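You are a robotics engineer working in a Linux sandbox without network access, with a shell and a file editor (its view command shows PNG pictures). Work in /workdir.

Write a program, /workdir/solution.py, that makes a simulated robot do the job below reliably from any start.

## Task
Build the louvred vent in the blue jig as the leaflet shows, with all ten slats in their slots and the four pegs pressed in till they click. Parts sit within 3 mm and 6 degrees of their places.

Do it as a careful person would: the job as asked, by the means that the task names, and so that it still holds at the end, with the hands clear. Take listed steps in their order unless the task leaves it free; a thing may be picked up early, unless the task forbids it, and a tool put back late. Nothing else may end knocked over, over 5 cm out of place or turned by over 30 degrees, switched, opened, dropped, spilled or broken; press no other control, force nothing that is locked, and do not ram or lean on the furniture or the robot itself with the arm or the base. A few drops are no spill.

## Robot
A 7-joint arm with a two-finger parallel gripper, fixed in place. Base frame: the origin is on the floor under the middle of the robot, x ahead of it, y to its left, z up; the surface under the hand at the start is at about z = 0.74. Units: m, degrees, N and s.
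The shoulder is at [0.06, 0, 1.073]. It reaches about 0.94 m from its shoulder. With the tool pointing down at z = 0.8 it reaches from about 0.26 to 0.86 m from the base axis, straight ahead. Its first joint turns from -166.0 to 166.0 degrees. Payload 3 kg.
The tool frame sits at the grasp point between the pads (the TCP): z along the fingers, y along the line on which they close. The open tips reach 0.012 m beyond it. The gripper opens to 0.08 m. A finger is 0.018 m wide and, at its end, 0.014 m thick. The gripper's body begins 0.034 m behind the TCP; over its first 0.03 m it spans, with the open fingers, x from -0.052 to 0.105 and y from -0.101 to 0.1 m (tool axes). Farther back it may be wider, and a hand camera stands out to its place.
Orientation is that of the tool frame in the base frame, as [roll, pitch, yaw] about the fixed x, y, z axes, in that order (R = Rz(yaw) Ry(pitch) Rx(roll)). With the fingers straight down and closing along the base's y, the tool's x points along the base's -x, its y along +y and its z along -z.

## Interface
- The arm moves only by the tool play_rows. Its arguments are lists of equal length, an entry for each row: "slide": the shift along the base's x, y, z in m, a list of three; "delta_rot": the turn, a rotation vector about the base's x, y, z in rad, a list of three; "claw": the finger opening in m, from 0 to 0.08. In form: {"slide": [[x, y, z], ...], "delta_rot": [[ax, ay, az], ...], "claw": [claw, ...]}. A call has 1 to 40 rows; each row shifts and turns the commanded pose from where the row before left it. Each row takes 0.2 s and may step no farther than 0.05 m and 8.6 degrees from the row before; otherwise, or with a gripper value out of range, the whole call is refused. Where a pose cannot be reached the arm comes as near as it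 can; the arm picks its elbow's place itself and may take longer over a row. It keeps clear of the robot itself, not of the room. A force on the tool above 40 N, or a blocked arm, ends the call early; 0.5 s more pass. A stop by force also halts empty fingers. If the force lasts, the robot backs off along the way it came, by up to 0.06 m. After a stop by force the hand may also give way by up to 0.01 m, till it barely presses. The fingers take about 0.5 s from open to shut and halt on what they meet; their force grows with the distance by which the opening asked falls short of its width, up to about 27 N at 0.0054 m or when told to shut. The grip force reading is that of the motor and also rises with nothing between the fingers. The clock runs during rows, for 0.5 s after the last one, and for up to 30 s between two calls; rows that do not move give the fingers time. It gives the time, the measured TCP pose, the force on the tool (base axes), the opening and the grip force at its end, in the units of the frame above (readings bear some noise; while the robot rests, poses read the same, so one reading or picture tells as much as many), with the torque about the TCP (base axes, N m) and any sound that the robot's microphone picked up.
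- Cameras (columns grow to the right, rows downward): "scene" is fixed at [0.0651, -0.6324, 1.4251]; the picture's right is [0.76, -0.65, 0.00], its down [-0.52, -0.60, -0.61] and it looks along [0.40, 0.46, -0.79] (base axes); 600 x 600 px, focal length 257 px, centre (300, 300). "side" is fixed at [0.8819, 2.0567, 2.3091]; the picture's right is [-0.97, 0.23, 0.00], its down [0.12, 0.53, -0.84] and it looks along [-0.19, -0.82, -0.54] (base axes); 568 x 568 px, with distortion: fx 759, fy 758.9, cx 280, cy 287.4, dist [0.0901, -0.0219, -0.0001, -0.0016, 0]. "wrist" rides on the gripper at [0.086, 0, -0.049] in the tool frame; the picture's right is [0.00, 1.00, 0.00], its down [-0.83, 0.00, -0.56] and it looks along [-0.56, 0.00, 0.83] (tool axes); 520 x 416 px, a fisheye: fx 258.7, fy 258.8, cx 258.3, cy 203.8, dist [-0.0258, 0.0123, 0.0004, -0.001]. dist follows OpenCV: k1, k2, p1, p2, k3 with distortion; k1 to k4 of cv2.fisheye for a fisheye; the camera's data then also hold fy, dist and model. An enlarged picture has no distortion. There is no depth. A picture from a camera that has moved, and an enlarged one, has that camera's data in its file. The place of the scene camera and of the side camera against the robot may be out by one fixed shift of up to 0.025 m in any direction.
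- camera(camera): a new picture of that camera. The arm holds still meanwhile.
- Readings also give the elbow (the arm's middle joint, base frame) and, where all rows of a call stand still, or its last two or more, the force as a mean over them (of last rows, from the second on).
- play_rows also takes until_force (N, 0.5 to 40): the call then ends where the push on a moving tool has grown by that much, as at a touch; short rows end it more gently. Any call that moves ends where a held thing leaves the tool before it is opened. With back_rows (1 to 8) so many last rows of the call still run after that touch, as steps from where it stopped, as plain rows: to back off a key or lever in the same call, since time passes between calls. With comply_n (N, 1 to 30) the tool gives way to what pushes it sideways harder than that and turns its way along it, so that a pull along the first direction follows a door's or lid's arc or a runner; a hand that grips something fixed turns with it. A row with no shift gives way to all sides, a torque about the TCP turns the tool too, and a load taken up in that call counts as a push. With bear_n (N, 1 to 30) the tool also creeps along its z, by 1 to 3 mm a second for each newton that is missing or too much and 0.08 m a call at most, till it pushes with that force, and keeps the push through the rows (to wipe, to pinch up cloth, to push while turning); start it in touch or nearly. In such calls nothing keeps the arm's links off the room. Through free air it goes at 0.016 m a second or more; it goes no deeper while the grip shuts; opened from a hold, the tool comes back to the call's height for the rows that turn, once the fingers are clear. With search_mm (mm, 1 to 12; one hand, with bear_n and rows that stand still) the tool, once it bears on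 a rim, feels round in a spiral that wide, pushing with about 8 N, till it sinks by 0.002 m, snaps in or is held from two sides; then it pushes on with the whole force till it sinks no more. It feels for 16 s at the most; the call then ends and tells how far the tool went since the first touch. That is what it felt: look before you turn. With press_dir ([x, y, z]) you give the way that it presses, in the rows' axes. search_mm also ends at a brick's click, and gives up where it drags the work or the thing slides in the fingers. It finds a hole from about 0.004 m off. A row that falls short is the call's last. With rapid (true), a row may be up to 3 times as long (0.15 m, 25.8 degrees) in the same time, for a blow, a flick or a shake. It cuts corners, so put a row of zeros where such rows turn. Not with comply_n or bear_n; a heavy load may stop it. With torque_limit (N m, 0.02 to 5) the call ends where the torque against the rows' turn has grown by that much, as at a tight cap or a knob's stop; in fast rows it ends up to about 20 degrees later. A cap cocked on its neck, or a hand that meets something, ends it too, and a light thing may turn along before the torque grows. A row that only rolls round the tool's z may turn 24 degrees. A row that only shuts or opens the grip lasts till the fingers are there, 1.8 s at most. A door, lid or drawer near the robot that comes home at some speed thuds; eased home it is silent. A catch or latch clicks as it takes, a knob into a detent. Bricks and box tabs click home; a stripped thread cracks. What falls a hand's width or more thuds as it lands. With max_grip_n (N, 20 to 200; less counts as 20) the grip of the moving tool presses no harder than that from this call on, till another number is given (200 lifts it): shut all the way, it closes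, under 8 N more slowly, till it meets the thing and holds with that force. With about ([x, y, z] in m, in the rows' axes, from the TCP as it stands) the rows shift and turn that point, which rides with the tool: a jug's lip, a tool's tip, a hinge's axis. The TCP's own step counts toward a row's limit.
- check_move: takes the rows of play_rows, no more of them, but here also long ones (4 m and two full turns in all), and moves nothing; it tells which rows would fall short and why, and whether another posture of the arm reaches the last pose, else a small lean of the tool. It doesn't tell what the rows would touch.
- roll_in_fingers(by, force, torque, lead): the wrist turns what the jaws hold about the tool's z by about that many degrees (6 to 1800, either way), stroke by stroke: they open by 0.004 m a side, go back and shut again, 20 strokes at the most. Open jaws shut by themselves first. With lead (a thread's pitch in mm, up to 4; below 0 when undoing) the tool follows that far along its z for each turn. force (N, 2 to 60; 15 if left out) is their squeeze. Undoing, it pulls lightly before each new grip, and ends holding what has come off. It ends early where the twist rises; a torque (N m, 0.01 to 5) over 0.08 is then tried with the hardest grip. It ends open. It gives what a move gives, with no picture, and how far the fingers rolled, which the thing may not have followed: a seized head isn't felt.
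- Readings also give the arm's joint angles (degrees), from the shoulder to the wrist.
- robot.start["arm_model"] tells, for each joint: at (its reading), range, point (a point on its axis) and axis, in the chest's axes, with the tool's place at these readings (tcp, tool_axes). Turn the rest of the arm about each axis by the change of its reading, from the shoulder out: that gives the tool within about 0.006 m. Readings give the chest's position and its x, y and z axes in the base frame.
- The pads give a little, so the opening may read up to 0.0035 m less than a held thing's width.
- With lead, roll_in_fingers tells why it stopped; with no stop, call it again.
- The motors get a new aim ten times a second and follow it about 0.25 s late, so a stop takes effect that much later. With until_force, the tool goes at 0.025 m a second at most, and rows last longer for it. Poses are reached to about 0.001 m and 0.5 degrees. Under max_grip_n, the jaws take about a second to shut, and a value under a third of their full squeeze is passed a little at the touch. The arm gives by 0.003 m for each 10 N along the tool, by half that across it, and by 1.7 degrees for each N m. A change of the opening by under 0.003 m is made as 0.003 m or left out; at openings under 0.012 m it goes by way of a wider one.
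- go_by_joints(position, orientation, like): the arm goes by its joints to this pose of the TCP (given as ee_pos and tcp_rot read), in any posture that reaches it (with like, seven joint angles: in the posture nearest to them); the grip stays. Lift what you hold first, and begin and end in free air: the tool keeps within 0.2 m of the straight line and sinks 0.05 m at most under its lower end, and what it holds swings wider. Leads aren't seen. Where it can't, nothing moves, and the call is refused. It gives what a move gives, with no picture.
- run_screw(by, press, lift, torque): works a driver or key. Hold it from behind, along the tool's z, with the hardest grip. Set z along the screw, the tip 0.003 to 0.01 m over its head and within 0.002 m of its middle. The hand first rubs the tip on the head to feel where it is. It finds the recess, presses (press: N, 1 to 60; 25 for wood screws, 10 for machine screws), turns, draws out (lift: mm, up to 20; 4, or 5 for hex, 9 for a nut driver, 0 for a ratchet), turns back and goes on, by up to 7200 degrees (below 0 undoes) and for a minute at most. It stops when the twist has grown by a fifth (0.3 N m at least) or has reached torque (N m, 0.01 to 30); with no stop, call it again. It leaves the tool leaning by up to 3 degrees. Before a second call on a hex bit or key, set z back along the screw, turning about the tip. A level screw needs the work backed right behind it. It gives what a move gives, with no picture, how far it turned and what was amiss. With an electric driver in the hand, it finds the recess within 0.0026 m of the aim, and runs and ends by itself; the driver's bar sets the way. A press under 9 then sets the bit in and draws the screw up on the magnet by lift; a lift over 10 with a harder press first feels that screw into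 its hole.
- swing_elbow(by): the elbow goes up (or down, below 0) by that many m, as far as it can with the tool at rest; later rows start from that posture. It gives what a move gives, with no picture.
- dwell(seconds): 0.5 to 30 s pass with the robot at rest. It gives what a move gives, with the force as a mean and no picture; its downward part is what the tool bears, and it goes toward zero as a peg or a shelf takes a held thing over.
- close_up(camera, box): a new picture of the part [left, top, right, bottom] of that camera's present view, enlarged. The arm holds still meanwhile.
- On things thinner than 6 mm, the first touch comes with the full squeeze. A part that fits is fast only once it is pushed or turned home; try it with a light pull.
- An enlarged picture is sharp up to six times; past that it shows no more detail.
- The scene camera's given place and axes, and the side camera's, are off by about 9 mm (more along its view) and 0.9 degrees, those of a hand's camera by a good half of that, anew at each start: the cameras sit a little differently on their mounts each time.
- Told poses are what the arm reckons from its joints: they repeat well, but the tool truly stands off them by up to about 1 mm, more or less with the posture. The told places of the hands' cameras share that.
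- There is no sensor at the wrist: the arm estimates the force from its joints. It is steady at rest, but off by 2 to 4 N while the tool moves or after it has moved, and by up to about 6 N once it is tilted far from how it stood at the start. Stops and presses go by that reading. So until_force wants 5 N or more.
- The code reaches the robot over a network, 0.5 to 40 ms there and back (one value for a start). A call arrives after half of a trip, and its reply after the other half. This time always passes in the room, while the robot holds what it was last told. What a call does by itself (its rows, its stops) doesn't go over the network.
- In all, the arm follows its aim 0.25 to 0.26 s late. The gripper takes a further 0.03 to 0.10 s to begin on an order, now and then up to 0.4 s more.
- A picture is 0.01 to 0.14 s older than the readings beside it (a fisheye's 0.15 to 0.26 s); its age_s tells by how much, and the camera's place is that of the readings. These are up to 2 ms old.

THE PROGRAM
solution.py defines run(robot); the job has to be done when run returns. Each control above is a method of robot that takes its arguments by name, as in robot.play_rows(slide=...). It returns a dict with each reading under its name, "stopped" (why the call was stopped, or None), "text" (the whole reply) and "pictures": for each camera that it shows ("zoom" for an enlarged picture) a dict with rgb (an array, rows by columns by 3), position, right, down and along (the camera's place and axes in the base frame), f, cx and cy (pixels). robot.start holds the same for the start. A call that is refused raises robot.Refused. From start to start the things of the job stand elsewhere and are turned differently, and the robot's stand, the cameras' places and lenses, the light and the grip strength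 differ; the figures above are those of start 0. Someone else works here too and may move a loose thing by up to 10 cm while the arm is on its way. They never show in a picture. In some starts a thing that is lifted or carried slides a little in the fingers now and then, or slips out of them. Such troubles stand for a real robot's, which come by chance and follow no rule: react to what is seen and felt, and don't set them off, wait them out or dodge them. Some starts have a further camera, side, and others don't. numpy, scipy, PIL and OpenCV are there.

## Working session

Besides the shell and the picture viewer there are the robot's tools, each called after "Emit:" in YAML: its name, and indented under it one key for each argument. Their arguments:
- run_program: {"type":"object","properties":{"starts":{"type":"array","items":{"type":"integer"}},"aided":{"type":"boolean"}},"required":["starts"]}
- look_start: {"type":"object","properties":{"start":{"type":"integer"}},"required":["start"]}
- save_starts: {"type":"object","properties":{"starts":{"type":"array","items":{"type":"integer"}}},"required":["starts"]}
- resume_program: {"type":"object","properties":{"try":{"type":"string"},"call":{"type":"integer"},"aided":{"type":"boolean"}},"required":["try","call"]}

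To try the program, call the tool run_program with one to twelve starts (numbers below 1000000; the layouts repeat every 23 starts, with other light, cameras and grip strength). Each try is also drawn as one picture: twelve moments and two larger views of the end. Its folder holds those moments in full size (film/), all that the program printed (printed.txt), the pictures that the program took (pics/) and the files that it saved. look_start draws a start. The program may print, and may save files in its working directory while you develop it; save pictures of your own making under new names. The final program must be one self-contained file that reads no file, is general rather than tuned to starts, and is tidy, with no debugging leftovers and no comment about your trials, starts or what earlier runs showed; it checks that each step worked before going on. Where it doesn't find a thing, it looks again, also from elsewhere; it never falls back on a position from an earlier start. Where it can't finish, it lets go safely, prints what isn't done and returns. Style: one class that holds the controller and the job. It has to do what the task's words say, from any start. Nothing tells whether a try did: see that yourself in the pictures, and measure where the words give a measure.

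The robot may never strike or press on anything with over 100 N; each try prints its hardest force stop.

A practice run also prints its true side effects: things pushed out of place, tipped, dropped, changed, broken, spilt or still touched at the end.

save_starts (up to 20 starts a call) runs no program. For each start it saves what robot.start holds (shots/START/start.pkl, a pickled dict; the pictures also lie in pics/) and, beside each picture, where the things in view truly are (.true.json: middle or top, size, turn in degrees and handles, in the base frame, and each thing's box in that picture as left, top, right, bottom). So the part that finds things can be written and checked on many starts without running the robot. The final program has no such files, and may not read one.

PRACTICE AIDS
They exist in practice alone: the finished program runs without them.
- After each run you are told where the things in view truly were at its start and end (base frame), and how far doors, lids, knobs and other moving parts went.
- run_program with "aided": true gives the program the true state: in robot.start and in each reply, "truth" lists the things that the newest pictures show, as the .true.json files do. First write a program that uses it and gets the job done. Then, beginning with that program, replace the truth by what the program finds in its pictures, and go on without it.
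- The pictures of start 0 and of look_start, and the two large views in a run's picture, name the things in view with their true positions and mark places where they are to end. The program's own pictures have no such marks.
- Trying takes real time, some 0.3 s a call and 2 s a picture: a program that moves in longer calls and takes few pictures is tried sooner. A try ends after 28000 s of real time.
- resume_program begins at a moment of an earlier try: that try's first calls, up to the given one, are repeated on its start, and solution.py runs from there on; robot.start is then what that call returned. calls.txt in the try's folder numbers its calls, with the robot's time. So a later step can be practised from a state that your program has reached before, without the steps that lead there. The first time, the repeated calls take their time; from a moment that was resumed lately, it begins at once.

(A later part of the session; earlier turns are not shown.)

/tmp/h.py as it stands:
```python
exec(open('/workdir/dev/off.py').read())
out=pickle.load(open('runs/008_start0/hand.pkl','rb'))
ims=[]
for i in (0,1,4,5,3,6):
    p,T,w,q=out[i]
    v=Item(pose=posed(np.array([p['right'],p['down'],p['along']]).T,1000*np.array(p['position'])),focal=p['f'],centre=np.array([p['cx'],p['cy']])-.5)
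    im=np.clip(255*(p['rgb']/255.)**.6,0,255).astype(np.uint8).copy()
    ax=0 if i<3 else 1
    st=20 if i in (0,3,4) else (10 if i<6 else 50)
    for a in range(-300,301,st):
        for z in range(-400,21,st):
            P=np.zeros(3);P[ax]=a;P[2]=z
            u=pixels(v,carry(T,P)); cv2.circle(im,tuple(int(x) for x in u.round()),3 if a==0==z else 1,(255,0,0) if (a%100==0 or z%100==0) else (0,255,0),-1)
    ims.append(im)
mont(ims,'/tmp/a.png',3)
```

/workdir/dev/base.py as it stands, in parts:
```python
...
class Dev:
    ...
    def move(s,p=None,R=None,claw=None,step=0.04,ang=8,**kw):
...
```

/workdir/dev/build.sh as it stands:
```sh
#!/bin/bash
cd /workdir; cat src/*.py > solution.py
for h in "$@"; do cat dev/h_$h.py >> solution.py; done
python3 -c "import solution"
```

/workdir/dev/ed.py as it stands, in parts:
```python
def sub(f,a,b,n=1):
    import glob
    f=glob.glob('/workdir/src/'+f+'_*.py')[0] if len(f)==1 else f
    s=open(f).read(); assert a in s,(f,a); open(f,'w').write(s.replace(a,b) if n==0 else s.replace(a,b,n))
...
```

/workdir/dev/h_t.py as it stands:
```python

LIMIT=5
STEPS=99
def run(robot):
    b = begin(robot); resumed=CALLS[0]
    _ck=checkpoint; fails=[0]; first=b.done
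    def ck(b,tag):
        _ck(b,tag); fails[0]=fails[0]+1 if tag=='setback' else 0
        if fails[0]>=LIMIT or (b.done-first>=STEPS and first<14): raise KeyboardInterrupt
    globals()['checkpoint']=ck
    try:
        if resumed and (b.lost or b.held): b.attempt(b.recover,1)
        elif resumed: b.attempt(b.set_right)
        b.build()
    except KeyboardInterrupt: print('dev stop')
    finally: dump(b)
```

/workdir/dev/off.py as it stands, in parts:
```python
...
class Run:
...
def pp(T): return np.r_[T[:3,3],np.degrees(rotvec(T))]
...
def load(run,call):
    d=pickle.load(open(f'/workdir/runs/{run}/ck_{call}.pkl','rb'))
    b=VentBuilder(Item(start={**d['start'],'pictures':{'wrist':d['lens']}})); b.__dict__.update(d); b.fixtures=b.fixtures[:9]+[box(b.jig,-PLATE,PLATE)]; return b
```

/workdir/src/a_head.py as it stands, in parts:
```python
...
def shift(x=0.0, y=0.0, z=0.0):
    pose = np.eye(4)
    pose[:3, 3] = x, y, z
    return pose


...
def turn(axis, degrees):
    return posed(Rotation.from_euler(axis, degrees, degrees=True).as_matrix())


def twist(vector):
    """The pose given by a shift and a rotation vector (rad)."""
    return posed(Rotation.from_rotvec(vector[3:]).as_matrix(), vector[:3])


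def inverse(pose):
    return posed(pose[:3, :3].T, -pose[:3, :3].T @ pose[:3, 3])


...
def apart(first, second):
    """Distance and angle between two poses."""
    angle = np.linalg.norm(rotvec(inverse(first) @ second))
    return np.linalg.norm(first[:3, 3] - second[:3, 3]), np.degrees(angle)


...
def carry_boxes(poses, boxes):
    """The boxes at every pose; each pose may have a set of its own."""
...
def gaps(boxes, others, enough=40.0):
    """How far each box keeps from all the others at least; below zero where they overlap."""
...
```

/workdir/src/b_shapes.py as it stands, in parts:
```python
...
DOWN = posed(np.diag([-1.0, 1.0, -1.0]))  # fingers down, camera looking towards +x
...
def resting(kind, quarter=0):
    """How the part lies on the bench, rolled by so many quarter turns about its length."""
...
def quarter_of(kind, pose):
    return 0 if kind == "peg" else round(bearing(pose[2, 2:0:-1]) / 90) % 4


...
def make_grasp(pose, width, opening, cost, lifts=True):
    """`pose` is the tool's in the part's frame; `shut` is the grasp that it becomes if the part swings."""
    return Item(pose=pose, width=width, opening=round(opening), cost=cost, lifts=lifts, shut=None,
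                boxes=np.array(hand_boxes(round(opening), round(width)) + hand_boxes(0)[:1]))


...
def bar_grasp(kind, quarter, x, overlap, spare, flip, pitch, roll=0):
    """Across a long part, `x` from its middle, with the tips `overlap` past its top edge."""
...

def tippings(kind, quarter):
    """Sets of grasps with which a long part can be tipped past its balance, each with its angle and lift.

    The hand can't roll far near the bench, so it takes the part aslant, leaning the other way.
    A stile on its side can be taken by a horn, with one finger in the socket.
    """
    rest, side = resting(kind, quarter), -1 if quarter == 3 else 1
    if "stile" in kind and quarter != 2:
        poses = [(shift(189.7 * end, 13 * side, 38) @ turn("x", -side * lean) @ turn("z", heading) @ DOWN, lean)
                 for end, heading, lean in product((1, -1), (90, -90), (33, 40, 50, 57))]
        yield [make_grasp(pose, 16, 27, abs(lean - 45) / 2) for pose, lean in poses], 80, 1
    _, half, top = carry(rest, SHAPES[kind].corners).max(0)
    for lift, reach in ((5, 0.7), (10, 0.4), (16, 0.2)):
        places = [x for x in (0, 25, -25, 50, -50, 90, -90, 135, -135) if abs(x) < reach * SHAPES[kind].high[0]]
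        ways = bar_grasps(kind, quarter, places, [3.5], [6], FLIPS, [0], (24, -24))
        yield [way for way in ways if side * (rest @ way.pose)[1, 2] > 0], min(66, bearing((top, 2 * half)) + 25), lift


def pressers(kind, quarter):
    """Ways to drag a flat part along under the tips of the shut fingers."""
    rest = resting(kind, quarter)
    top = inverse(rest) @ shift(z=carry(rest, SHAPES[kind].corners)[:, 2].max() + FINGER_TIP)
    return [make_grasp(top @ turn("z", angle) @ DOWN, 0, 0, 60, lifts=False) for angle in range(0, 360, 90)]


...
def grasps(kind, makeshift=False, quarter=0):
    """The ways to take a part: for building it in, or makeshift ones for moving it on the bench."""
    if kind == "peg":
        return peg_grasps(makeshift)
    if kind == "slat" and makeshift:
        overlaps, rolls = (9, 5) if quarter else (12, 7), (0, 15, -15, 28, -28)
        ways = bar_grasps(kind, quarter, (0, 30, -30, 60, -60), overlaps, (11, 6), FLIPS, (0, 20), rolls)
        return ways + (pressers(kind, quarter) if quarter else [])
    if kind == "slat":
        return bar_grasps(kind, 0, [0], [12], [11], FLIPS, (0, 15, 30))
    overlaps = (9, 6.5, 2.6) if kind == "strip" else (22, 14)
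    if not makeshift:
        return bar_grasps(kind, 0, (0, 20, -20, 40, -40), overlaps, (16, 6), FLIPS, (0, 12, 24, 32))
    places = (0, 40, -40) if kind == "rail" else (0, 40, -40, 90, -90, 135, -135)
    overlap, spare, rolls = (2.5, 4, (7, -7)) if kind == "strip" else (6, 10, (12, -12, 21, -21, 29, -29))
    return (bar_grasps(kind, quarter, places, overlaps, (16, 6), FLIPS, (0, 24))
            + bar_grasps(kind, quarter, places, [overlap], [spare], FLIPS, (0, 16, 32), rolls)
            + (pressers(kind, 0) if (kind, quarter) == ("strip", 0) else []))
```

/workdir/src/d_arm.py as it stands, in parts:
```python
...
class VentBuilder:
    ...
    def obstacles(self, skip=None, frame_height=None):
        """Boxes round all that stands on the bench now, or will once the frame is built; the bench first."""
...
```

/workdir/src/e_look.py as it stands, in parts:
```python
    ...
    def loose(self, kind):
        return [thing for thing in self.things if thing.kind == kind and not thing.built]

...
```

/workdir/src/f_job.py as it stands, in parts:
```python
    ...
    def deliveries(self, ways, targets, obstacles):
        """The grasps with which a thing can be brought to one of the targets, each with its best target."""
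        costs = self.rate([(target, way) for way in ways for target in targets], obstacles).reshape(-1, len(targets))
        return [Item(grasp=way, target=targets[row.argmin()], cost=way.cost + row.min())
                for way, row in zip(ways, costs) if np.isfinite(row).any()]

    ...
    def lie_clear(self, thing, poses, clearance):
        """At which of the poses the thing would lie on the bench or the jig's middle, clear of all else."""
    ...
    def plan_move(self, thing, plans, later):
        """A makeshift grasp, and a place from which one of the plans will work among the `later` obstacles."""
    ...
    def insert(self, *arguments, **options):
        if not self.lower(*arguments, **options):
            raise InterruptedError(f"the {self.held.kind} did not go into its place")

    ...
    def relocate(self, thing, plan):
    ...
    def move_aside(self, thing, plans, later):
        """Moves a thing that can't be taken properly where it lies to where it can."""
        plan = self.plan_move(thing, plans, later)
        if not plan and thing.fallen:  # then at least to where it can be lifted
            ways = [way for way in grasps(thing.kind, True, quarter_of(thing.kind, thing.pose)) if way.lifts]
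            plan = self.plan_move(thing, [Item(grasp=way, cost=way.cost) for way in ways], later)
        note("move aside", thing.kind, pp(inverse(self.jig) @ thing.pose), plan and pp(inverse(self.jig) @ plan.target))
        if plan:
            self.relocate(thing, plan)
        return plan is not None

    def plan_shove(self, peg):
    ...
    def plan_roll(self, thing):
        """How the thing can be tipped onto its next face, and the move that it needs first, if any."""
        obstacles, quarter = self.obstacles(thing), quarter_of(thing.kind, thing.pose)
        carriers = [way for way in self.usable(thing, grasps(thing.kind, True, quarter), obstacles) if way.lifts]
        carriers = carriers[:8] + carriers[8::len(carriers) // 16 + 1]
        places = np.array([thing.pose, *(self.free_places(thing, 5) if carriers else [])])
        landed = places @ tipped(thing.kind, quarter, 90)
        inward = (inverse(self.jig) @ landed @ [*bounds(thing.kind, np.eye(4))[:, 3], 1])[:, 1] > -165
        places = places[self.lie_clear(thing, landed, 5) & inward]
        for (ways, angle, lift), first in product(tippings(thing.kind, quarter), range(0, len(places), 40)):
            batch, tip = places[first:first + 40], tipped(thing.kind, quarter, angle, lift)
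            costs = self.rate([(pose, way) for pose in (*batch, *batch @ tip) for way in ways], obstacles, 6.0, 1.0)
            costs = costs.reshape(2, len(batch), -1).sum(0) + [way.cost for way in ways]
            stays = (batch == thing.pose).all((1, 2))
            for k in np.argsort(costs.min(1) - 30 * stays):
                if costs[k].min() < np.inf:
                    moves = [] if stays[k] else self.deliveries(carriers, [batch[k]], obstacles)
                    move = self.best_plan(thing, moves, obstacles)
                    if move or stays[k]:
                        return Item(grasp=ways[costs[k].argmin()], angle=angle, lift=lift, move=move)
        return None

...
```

```bash
cd /workdir; sed -n 1,122p src/d_arm.py; sed -n 164,260p src/d_arm.py
```

```text
# ---------------------------------------------------------------- the robot

BENCH_GUESS = 740.0
BENCH_MIDDLE, BENCH_HALF = np.array([0, 70]), np.array([640, 300])  # in the jig's frame
SEARCH_MIDDLE, SEARCH_HALF = np.array([0, 110]), np.array([660, 360])
HOVER = 55.0
SHUNNED = 12.0  # what a grasp costs more once it has failed
UP = np.array([0.0, 0.0, 1.0])
TRIES = np.vstack([(0, 0), ring(0, 0, 0, 1, 6)[:, :2], ring(0, 0, 0, 2, 10)[:, :2], (0, 0)])
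SLAT_TRIES = 1.2 * np.array([(0, 0), (0, 1), (0, -1), (1, 0), (-1, 0), (0, 2), (0, -2), (0, 3), (0, -3)])
SHOULDER = np.array([60.0, 0.0])
CAMERA_MOUNT = shift(86, 0, -49) @ turn("y", -34.175) @ turn("z", 90)


def line(start, end, step=25.0):
    """Poses on the straight way between two of the same attitude."""
    way = end[:3, 3] - start[:3, 3]
    count = int(np.ceil(np.linalg.norm(way) / step - 1e-3))
    return [shift(*way * (k + 1) / count) @ start for k in range(count)]


def raised(tool, height, radii=(0, np.inf)):
    """The pose, moved as far as it takes to be that high and within these distances of the shoulder."""
    out = tool[:2, 3] - SHOULDER
    return posed(tool[:3, :3], (*SHOULDER + unit(out) * np.clip(np.linalg.norm(out), *radii), max(tool[2, 3], height)))


def way_out(tool):
    """The steepest way up in the plane of the pads, for each mm of height."""
    way = UP - tool[2, 1] * tool[:3, 1]
    return way / way[2]


def heading_of(tool):
    """How far the tool is turned about the vertical, whatever its lean."""
    _, _, z, w = Rotation.from_matrix((tool @ DOWN)[:3, :3]).as_quat()
    return np.degrees(2 * np.arctan2(z, w))


class VentBuilder:
    """The controller and the job."""

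    def __init__(self, robot):
        self.robot = robot
        self.start = self.reading = robot.start
        self.lens = robot.start["pictures"]["wrist"]
        self.aim = self.tool
        self.opening = 80.0
        self.mount = CAMERA_MOUNT
        self.bench = BENCH_GUESS
        self.jig = None
        self.bench_hue = None
        self.things = []  # the loose things and the parts that are built in
        self.fixtures = []  # boxes
        self.lost = []
        self.berths = []  # where slats stood in the racks
        self.held = None
        self.snapped = False
        self.done = 0

    # ------------------------------------------------------------ kinematics

    @property
    def tool(self):
        attitude = Rotation.from_euler("xyz", self.reading["tcp_rot"], degrees=True)
        return posed(attitude.as_matrix(), 1000 * np.array(self.reading["ee_pos"]))

    @property
    def width(self):
        return 1000 * self.reading["gripper_width"]

    @property
    def joints(self):
        return np.array(self.reading["joint angles"], float)

    def arm_chain(self, joints):
        """The tool's poses, the Jacobians and the joints' places (m, rad) for rows of joint angles."""
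        model = self.start["arm_model"]
        rotation = np.tile(np.array(self.start["chest axes"], float).T, (len(joints), 1, 1))
        origin = np.tile(np.array(self.start["chest position"], float), (len(joints), 1))
        axes, points = [], []
        for k, (axis, point) in enumerate(zip(unit(np.array(model["axis"])), np.array(model["point"]))):
            axes.append(rotation @ axis)
            points.append(rotation @ point + origin)
            angles = np.radians(joints[:, k] - model["at"][k])
            rotation = rotation @ Rotation.from_rotvec(angles[:, None] * axis).as_matrix()
            origin = points[-1] - rotation @ point
        place = rotation @ np.array(model["tcp"]) + origin
        columns = [np.hstack([np.cross(axis, place - point), axis]) for axis, point in zip(axes, points)]
        return rotation @ np.array(model["tool_axes"]).T, place, np.stack(columns, -1), np.stack(points, 1)

    def postures(self, tools):
        """Elbow-up joint angles for tool poses, and the room (degrees) they leave to the limits."""
        tools = np.array(tools)
        low, high = np.array(self.start["arm_model"]["range"], float).T
        low[3:5], high[4] = (38, -125), 125  # clear of the arm's full stretch and of a wrist turned over
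        joints = np.tile([0.0, 10, 0, 120, 0, 55, 0], (len(tools), 1))
        joints[:, 0] = bearing([tools[:, 0, 3] - 60, tools[:, 1, 3]])
        middle = (low[6] + high[6]) / 2
        joints[:, 6] = middle + wrap(joints[:, 0] - [heading_of(tool) for tool in tools] - middle)
        for step in range(40):
            rotation, place, jacobian, _ = self.arm_chain(joints)
            error = np.hstack([tools[:, :3, 3] / 1000 - place,
                               Rotation.from_matrix(tools[:, :3, :3] @ rotation.transpose(0, 2, 1)).as_rotvec()])
            wish = 0.3 * ((low + 20 - joints).clip(0) - (joints - high + 20).clip(0))
            wish[:, 2] -= 0.1 * joints[:, 2]
            wish = np.radians(wish)[..., None] * (step < 32)
            back = jacobian.transpose(0, 2, 1)
            move = wish + back @ np.linalg.solve(jacobian @ back + 1e-4 * np.eye(6), error[..., None] - jacobian @ wish)
            move = np.degrees(move[..., 0])
            joints = (joints + move / np.maximum(1, np.abs(move).max(1, keepdims=True) / 20)).clip(low, high)
        room = np.minimum(joints - low, high - joints).min(1)
        return joints, np.where(np.abs(error).max(1) < 2e-3, room, -1.0)

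    def obstacles(self, skip=None, frame_height=None):
        """Boxes round all that stands on the bench now, or will once the frame is built; the bench first."""
        things = [thing for thing in self.things if thing is not skip and thing is not self.held]
        boxes = [box(shift(z=self.bench), (-2000, -2000, -400), (2000, 2000, 0)), *self.fixtures]
        if frame_height:
            things = [thing for thing in things if thing.kind in ("peg", "block", "rack", "leaflet")]
            boxes.append(box(self.jig, (-199, -96, 0), (199, 96, frame_height)))
        return boxes + [bounds(thing.kind, thing.pose) for thing in things]
    def follow(self, path, pace=35.0, spin=7.0, rest=0, **options):
        """Moves through the poses at `pace` mm and `spin` degrees a row; False if it ends early."""
        rows, last = [], self.aim
        for pose in path:
            distance, angle = apart(last, pose)
            count = int(max(1, np.ceil(distance / pace), np.ceil(angle / spin)))
            rows += [np.r_[(pose[:3, 3] - last[:3, 3]) / 1000, rotvec(pose @ inverse(last))] / count] * count
            last = pose
        rows = np.array(rows + [np.zeros(6)] * rest)
        for first in range(0, len(rows), 40):
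            part = rows[first:first + 40]
            self.take_reading(self.robot.play_rows(slide=part[:, :3].tolist(), delta_rot=part[:, 3:].tolist(),
                                                   claw=[self.opening / 1000] * len(part), **options))
            if self.reading["stopped"] or "out of reach" in self.reading["text"]:
                self.aim = self.tool
                return False
        self.aim = last
        return True

    def route(self, start, goal, goal_joints):
        """Poses on an arc round the robot, with the attitudes that an even turn of the joints gives."""
        change = goal_joints - self.joints
        count = int(max(apart(start, goal)[0] / 28, np.abs(change).max() / 7)) + 1
        shares = np.arange(1, count)[:, None] / count
        first, last = (np.r_[bearing(pose[:2, 3] - SHOULDER), np.linalg.norm(pose[:2, 3] - SHOULDER), pose[2, 3]]
                       for pose in (start, goal))
        places = [carry(shift(*SHOULDER, height) @ turn("z", angle), (radius, 0, 0))
                  for angle, radius, height in first + shares * (last - first)]
        attitudes = self.arm_chain(self.joints + shares * change)[0] if places else []
        return [*map(posed, attitudes, places), goal]

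    def take_posture(self):
        """Brings back the elbow, which wanders as the arm follows rows, if the hand can swing freely."""
        if abs(self.joints[2]) > 80:
            self.follow([raised(self.aim, self.bench + 130), raised(self.aim, self.bench + 260, (400, 560))], pace=15)
        for height in (0, 60, 130):
            goal = shift(z=height) @ self.aim
            (posture,), (room,) = self.postures([goal])
            if np.abs(posture - self.joints).max() < 25:
                return
            attitudes, places, *_ = self.arm_chain(np.linspace(self.joints, posture, 12))
            if room >= 0 and self.assess([*map(posed, attitudes, 1000 * places)])[2].min() > 35:
                note("posture", height, self.joints, posture)
                attitude = Rotation.from_matrix(goal[:3, :3]).as_euler("xyz", degrees=True)
                with suppress(self.robot.Refused):
                    self.take_reading(self.robot.go_by_joints(position=(goal[:3, 3] / 1000).tolist(),
                                                              orientation=attitude.tolist(), like=posture.tolist()))
                    self.aim = self.tool if self.reading["stopped"] else goal
                return

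    def travel(self, goal):
        """Goes to the pose by the lowest way that is in reach and clear of everything."""
        self.take_posture()
        (_, joints), _, end_gaps = self.assess([self.aim, goal])
        best = -22, None
        for height, radius in ((0, 0), (130, 0), (130, 780), (190, 700), (260, 560), (400, 560), (190, 400)):
            ends = [raised(end, self.bench + min(height, 130)) for end in (self.aim, goal)]
            tops = [raised(end, self.bench + height, (330, radius)) if radius else end for end in ends]
            path = [*line(self.aim, ends[0]), *line(ends[0], tops[0]), *self.route(*tops, joints),
                    *line(tops[1], ends[1]), *line(ends[1], goal)]
            _, room, gap = self.assess(path)
            places = np.array(path)[:, :3, 3]
            wanted = np.min([end_gap - 2 + 0.2 * np.linalg.norm(places - end[:3, 3], axis=1)
                             for end, end_gap in zip((self.aim, goal), end_gaps)], 0).clip(max=25)
            worth = min(0, (gap - wanted).min()) - 10 * (room.min() < 0)
            if worth > best[0] and (gap >= wanted.clip(max=3)).all():
                best = worth, path
            if worth == 0:
                break
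        if best[0] < 0: note("   travel", best[0])
        arrived = best[1] is not None and self.follow(best[1], rest=5)
        if np.abs(joints - self.joints).max() > 25: note("   drift", self.joints.round(), joints.round())
        return arrived

    def go(self, goal):
        if not self.travel(goal):
            raise InterruptedError("the arm did not get where it was to go")

    def settle(self, goal):
        """Works off most of what the arm falls short of the pose."""
        for _ in range(3):
            miss = goal[:3, 3] - self.tool[:3, 3]
            if not 0.3 < np.abs(miss).max() < 4:
                break
            self.follow([shift(*0.6 * miss) @ self.aim], rest=1)

    def glide(self, goal, **options):
        """A straight move that keeps the correction made so far."""
        return self.follow([posed(goal[:3, :3], self.aim[:3, 3] + goal[:3, 3] - self.tool[:3, 3])], **options)

    def rise(self, height, pace=12.0):
        self.follow([shift(z=height) @ self.aim], pace=pace, rest=1)

    def set_jaws(self, opening):
        self.opening = opening
        self.follow([], rest=4)
```

```bash
cd /workdir && grep -a -A3 -B2 "limit at" runs/04[2-7]*/notes.txt | grep -v drift | cut -c1-190 | head -60; sed -n 143,150p runs/047_start63/calls.txt
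```

```text
runs/042_start11/notes.txt-[575]    measure rail 129 0.88 (167.7 0.4 -89.73)
runs/042_start11/notes.txt-[579] pick strip 131 share 1.0 1.0 (0.37 -0.28 0 -0 0 0) 46 (0 0 17.5 0 0 0)
runs/042_start11/notes.txt:[586]       > stopped in row 2: the force on the tool passed its limit at 40 N (the readings are from after the stop); the commanded pose is now the measured one
runs/042_start11/notes.txt-[586]   grip 29.0 (0.18 -0.28 -0.62 0.02 -0.01 -0.03) [-4.1, -1.0, 1.9]
runs/042_start11/notes.txt-[591]   in hand 133 (0 -0 0) 0.75 0.75
runs/042_start11/notes.txt-[591]   true strip (0.25 0.25 -0.22) 0 (12)
--
runs/043_start47/notes.txt-[83]   grip 14.6 (-0.3 -0.08 -0.25 0.09 -0.19 -0.02) [-1.3, -0.1, 1.2]
runs/043_start47/notes.txt-[88]   in hand 30 (0 -0 0) 0.87 0.87
runs/043_start47/notes.txt:[89]       > stopped in row 4: the force on the tool passed its limit at 40 N (the readings are from after the stop); the commanded pose is now the measured one
runs/043_start47/notes.txt-[89] SETBACK the peg slipped out of the fingers
runs/043_start47/notes.txt-[90] CHECKPOINT setback 90 t 186.9
runs/043_start47/notes.txt-[117] inspect peg 41 0.83 (298.48 27.71 -0.85 11.76 83.41 -13.06) 0 from (299.16 27.21 -0.85 14.65 83.08 -16.27)
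--
runs/043_start48/notes.txt-[663]       > stopped in row 19: force
runs/043_start48/notes.txt:[669]       > stopped in row 2: the force on the tool passed its limit at 45 N (the readings are from after the stop); the commanded pose is now the measured one
runs/043_start48/notes.txt-[671]       > heard: snap
runs/043_start48/notes.txt-[672]   pressed True (0.97 0.36 -0.63) 30.3 17
runs/043_start48/notes.txt-[674] CHECKPOINT peg 1 674 t 1181.6
--
runs/047_start60/notes.txt-[246]   grip 29.2 (-0.05 -0.66 -0.87 0.12 -0.06 -0.05) [2.3, -1.5, 1.3]
runs/047_start60/notes.txt-[251]   in hand 63 (0 -0 0) 0.86 0.86
runs/047_start60/notes.txt:[254]       > stopped in row 6: the force on the tool passed its limit at 40 N (the readings are from after the stop); the commanded pose is now the measured one
runs/047_start60/notes.txt-[254]   down (0, 0) 0.23 (0.23 0.23) [2.3, 0.1, 0.5] [0.62, -0.08, 0.18]
runs/047_start60/notes.txt-[259]   relocated 64 1.0 (0.33 -0.66 -0 0 -0 0.08)
runs/047_start60/notes.txt-[263] stile near stile [('near stile', array([0.72, 0.26]))]
--
runs/047_start63/notes.txt-[138] move aside strip (53.59 -170.3 -8.8 -0 -0 1.28) (111.55 -154.77 -8.8 -0 0 1.28)
runs/047_start63/notes.txt-[142] pick strip 42 share 1.0 1.0 (-0.93 -0.15 -0 0 0 -0.01) 36 (0 0 15 0 24 0)
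runs/047_start63/notes.txt:[146]       > stopped in row 8: the force on the tool passed its limit at 40 N (the readings are from after the stop); the commanded pose is now the measured one
runs/047_start63/notes.txt-[150]   grip 29.4 (-0.19 -0.21 0.31 -0.06 0.07 0.14) [-1.1, 2.5, -1.4]
runs/047_start63/notes.txt-[155]   in hand 44 (0 -0 0) 0.91 0.91
runs/047_start63/notes.txt-[160]       > stopped in row 6: force
143 274.3 s play_rows
144 275.2 s play_rows
145 276.1 s play_rows
146 278.5 s play_rows
147 279.4 s play_rows
148 280.4 s play_rows
149 281.3 s play_rows
150 282.8 s play_rows
```

```bash
cd /workdir && python3 - <<'E'
import sys; sys.path.insert(0,'dev')
from ed import *
sub('src/f_job.py','''        places = places[self.lie_clear(thing, landed, 5) & inward]
''','''        hand = bar_grasp(thing.kind, quarter_of(thing.kind, landed[0]), 0, 14, 18, 0, 0)
        roomy = gaps(carry_boxes(landed @ hand.pose, hand.boxes), obstacles).min(1) > 0
        clear = self.lie_clear(thing, landed, 5) & inward
        places = np.vstack([places[clear & roomy], places[clear & ~roomy]])
''')
sub('src/f_job.py','''        if plan:
            self.relocate(thing, plan)
        return plan is not None
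''','''        if plan and max(apart(thing.pose, plan.target)) > 1:
            self.relocate(thing, plan)
        return plan is not None
''')
sub('src/b_shapes.py','''    overlaps = (9, 6.5, 2.6) if kind == "strip" else (22, 14)''','''    overlaps = (9, 7.8, 6.5, 2.6) if kind == "strip" else (22, 14)''')
sub('src/b_shapes.py','''def tippings(kind, quarter):''','''def horn_grasps(side, leans):
    """Grasps along a stile at its horns, with one finger in the socket; too far out to lift it."""
    return [make_grasp(shift(189.7 * end, 13 * side, 38) @ turn("x", -side * lean) @ turn("z", heading) @ DOWN,
                       16, 27, 60 + abs(lean - 45) / 2, lifts=False)
            for end, heading, lean in product((1, -1), (90, -90), leans)]


def tippings(kind, quarter):''')
sub('src/b_shapes.py','''    The hand can't roll far near the bench, so it takes the part aslant, leaning the other way.
    A stile on its side can be taken by a horn, with one finger in the socket.
''','''    The hand can't roll far near the bench, so it takes the part aslant, leaning the other way.
''')
sub('src/b_shapes.py','''        poses = [(shift(189.7 * end, 13 * side, 38) @ turn("x", -side * lean) @ turn("z", heading) @ DOWN, lean)
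                 for end, heading, lean in product((1, -1), (90, -90), (33, 40, 50, 57))]
        yield [make_grasp(pose, 16, 27, abs(lean - 45) / 2) for pose, lean in poses], 80, 1
''','''        yield horn_grasps(side, (33, 40, 50, 57)), 80, 1
''')
sub('src/b_shapes.py','''            + (pressers(kind, 0) if (kind, quarter) == ("strip", 0) else []))''','''            + ([] if quarter or kind == "rail" else pressers(kind, 0) if kind == "strip" else horn_grasps(0, [0])))''')
E
python3 - <<'E'
import sys; sys.path.insert(0,'/workdir/dev')
from off import *
b=load('047_start60',365); r=Run('047_start60'); b.reading=r.log[-1]['reading']
t=b.loose('near stile')[0]
obs=b.obstacles(t)
t0=time.time()
plans=b.deliveries(grasps(t.kind),[b.jig@shift(0,-80.3)],obs)
p=b.plan_move(t,plans,obs); print(time.time()-t0,t.fallen,p and (pp(inverse(b.jig)@p.target),pp(p.grasp.pose@DOWN)))
t.pose=b.jig@twist(np.r_[-22.07,-50.33,24.42,np.radians([89.55,2.23,-0.1])]); t.fallen=True
t0=time.time(); p=b.plan_roll(t); print(time.time()-t0,p.angle,p.move and pp(inverse(b.jig)@p.move.target@inverse(resting(t.kind,1))))
E
grep -n "fallen" src/e_look.py
```

```text
0.7911574840545654 True (array([20., 27.,  5.,  0.,  0.,  0.]), array([189.7,   0. ,  38. ,   0. ,   0. ,  90. ]))
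1.1522321701049805 80 [ 80. -18.   5.   0.  -0.   0.]
195:            return new_thing(kind, level_pose, fallen=quarter > 0, inspected=True)
196:        return new_thing(kind, pose, fallen=True, inspected=True)
239:        """Looks for a thing that may have fallen any way up, and onto others."""
276:        """Gives up what was known of the thing, but for where it would be had it fallen straight down."""
304:        slats = [slat for slat in self.loose("slat") if not slat.fallen]
```

```bash
cd /workdir && sed -i 's/^STEPS=.*/STEPS=1/' dev/h_t.py && bash dev/build.sh log t; rm -f notes.txt
```

```text
(no output)
```

Emit:
resume_program:
  try: "047_start60"
  call: 365

```text
start 60: the program ran to its end; ended at 869 s after 98 calls; force stops 1, the hardest at 40 N; side effects: none; picture: runs/048_start60/film.png
truly, at the start (base frame, m): near louvre stile middle [0.52, 0.212, 0.76], turned 180.0 degrees; dovetailed rail middle [0.536, 0.388, 0.76], turned 8.0 degrees; cover strip middle [0.33, -0.02, 0.746], turned -91.0 degrees; louvre slat middle [0.308, 0.359, 0.77], turned 178.0 degrees; louvre slat middle [0.341, 0.357, 0.77], turned 178.0 degrees; louvre slat middle [0.374, 0.354, 0.77], turned 180.0 degrees; louvre slat middle [0.407, 0.352, 0.77], turned 178.0 degrees; louvre slat middle [0.439, 0.35, 0.77], turned 178.0 degrees; far louvre stile middle [0.505, -0.326, 0.76], turned 1.0 degrees; dovetailed rail middle [0.551, -0.497, 0.76], turned -3.0 degrees; cover strip middle [0.666, -0.083, 0.746], turned -88.0 degrees; louvre slat middle [0.314, -0.477, 0.77], turned -175.0 degrees; louvre slat middle [0.347, -0.474, 0.77], turned -175.0 degrees; louvre slat middle [0.38, -0.471, 0.77], turned -175.0 degrees; louvre slat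 middle [0.413, -0.468, 0.77], turned -175.0 degrees; louvre slat middle [0.445, -0.465, 0.77], turned -175.0 degrees
truly, at the end (base frame, m): near louvre stile middle [0.415, -0.06, 0.769], turned -90.0 degrees; dovetailed rail middle [0.536, 0.388, 0.76], turned 8.0 degrees; cover strip middle [0.329, -0.13, 0.746], turned -91.0 degrees; louvre slat middle [0.308, 0.359, 0.77], turned 178.0 degrees; louvre slat middle [0.341, 0.357, 0.77], turned 178.0 degrees; louvre slat middle [0.374, 0.354, 0.77], turned 180.0 degrees; louvre slat middle [0.407, 0.352, 0.77], turned 178.0 degrees; louvre slat middle [0.439, 0.35, 0.77], turned 178.0 degrees; far louvre stile middle [0.575, -0.061, 0.769], turned -90.0 degrees; dovetailed rail middle [0.551, -0.497, 0.76], turned -3.0 degrees; cover strip middle [0.666, -0.083, 0.746], turned -88.0 degrees; louvre slat middle [0.314, -0.477, 0.77], turned -175.0 degrees; louvre slat middle [0.347, -0.474, 0.77], turned -175.0 degrees; louvre slat middle [0.38, -0.471, 0.77], turned -175.0 degrees; louvre slat middle [0.413, -0.468, 0.77], turned -175.0 degrees; louvre slat middle [0.445, -0.465, 0.77], turned -175.0 degrees
Setback: no near stile can be taken.
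dev stop
```

Emit:
resume_program:
  try: "047_start60"
  call: 279

```text
start 60: the program ran to its end; ended at 758 s after 115 calls; force stops 1, the hardest at 40 N; side effects: none; picture: runs/049_start60/film.png
truly, at the start (base frame, m): near louvre stile middle [0.52, 0.212, 0.76], turned 180.0 degrees; dovetailed rail middle [0.536, 0.388, 0.76], turned 8.0 degrees; cover strip middle [0.33, -0.02, 0.746], turned -91.0 degrees; louvre slat middle [0.308, 0.359, 0.77], turned 178.0 degrees; louvre slat middle [0.341, 0.357, 0.77], turned 178.0 degrees; louvre slat middle [0.374, 0.354, 0.77], turned 180.0 degrees; louvre slat middle [0.407, 0.352, 0.77], turned 178.0 degrees; louvre slat middle [0.439, 0.35, 0.77], turned 178.0 degrees; far louvre stile middle [0.505, -0.326, 0.76], turned 1.0 degrees; dovetailed rail middle [0.551, -0.497, 0.76], turned -3.0 degrees; cover strip middle [0.666, -0.083, 0.746], turned -88.0 degrees; louvre slat middle [0.314, -0.477, 0.77], turned -175.0 degrees; louvre slat middle [0.347, -0.474, 0.77], turned -175.0 degrees; louvre slat middle [0.38, -0.471, 0.77], turned -175.0 degrees; louvre slat middle [0.413, -0.468, 0.77], turned -175.0 degrees; louvre slat middle [0.445, -0.465, 0.77], turned -175.0 degrees
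truly, at the end (base frame, m): near louvre stile middle [0.415, -0.06, 0.769], turned -90.0 degrees; dovetailed rail middle [0.536, 0.388, 0.76], turned 8.0 degrees; cover strip middle [0.329, -0.13, 0.746], turned -91.0 degrees; louvre slat middle [0.308, 0.359, 0.77], turned 178.0 degrees; louvre slat middle [0.341, 0.357, 0.77], turned 178.0 degrees; louvre slat middle [0.374, 0.354, 0.77], turned 180.0 degrees; louvre slat middle [0.407, 0.352, 0.77], turned 178.0 degrees; louvre slat middle [0.439, 0.35, 0.77], turned 178.0 degrees; far louvre stile middle [0.575, -0.061, 0.769], turned -90.0 degrees; dovetailed rail middle [0.551, -0.497, 0.76], turned -3.0 degrees; cover strip middle [0.666, -0.083, 0.746], turned -88.0 degrees; louvre slat middle [0.314, -0.477, 0.77], turned -175.0 degrees; louvre slat middle [0.347, -0.474, 0.77], turned -175.0 degrees; louvre slat middle [0.38, -0.471, 0.77], turned -175.0 degrees; louvre slat middle [0.413, -0.468, 0.77], turned -175.0 degrees; louvre slat middle [0.445, -0.465, 0.77], turned -175.0 degrees
dev stop
```

```bash
cd /workdir; sed -i 's/^STEPS=.*/STEPS=99/; s/^LIMIT=.*/LIMIT=7/' dev/h_t.py && bash dev/build.sh log t; rm -f notes.txt; grep -a -e "move aside" -e relocated -e SETB -e grip runs/048_start60/notes.txt | cut -c1-160
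```

```text
[369] move aside near stile (20.01 48.4 5.35 0 0.01 -0.3) (20 27 5 0 0 0)
[377]   grip 16.0 (0.35 0.16 -0.01 -0.23 -0 -0.32) [-0.9, 0.1, 0.1]
[384]   relocated 5 0.97 (-0.26 11.57 0 -0 0 -3.2)
[384] SETBACK no near stile can be taken
[411] move aside near stile (19.62 38.5 5 -0 0 -3.21) (20 27 5 0 0 0)
[422]   grip 30.8 (0.32 0.07 -0.63 -0.1 0.1 0.16) [2.3, 0.3, 1.7]
[437]   relocated 22 0.99 (0.07 1.16 0 -0 0 -0.03)
[447]   grip 29.9 (-0.06 0.02 0.06 -0.3 -0.04 -0.11) [0.3, 0.0, 1.1]
```

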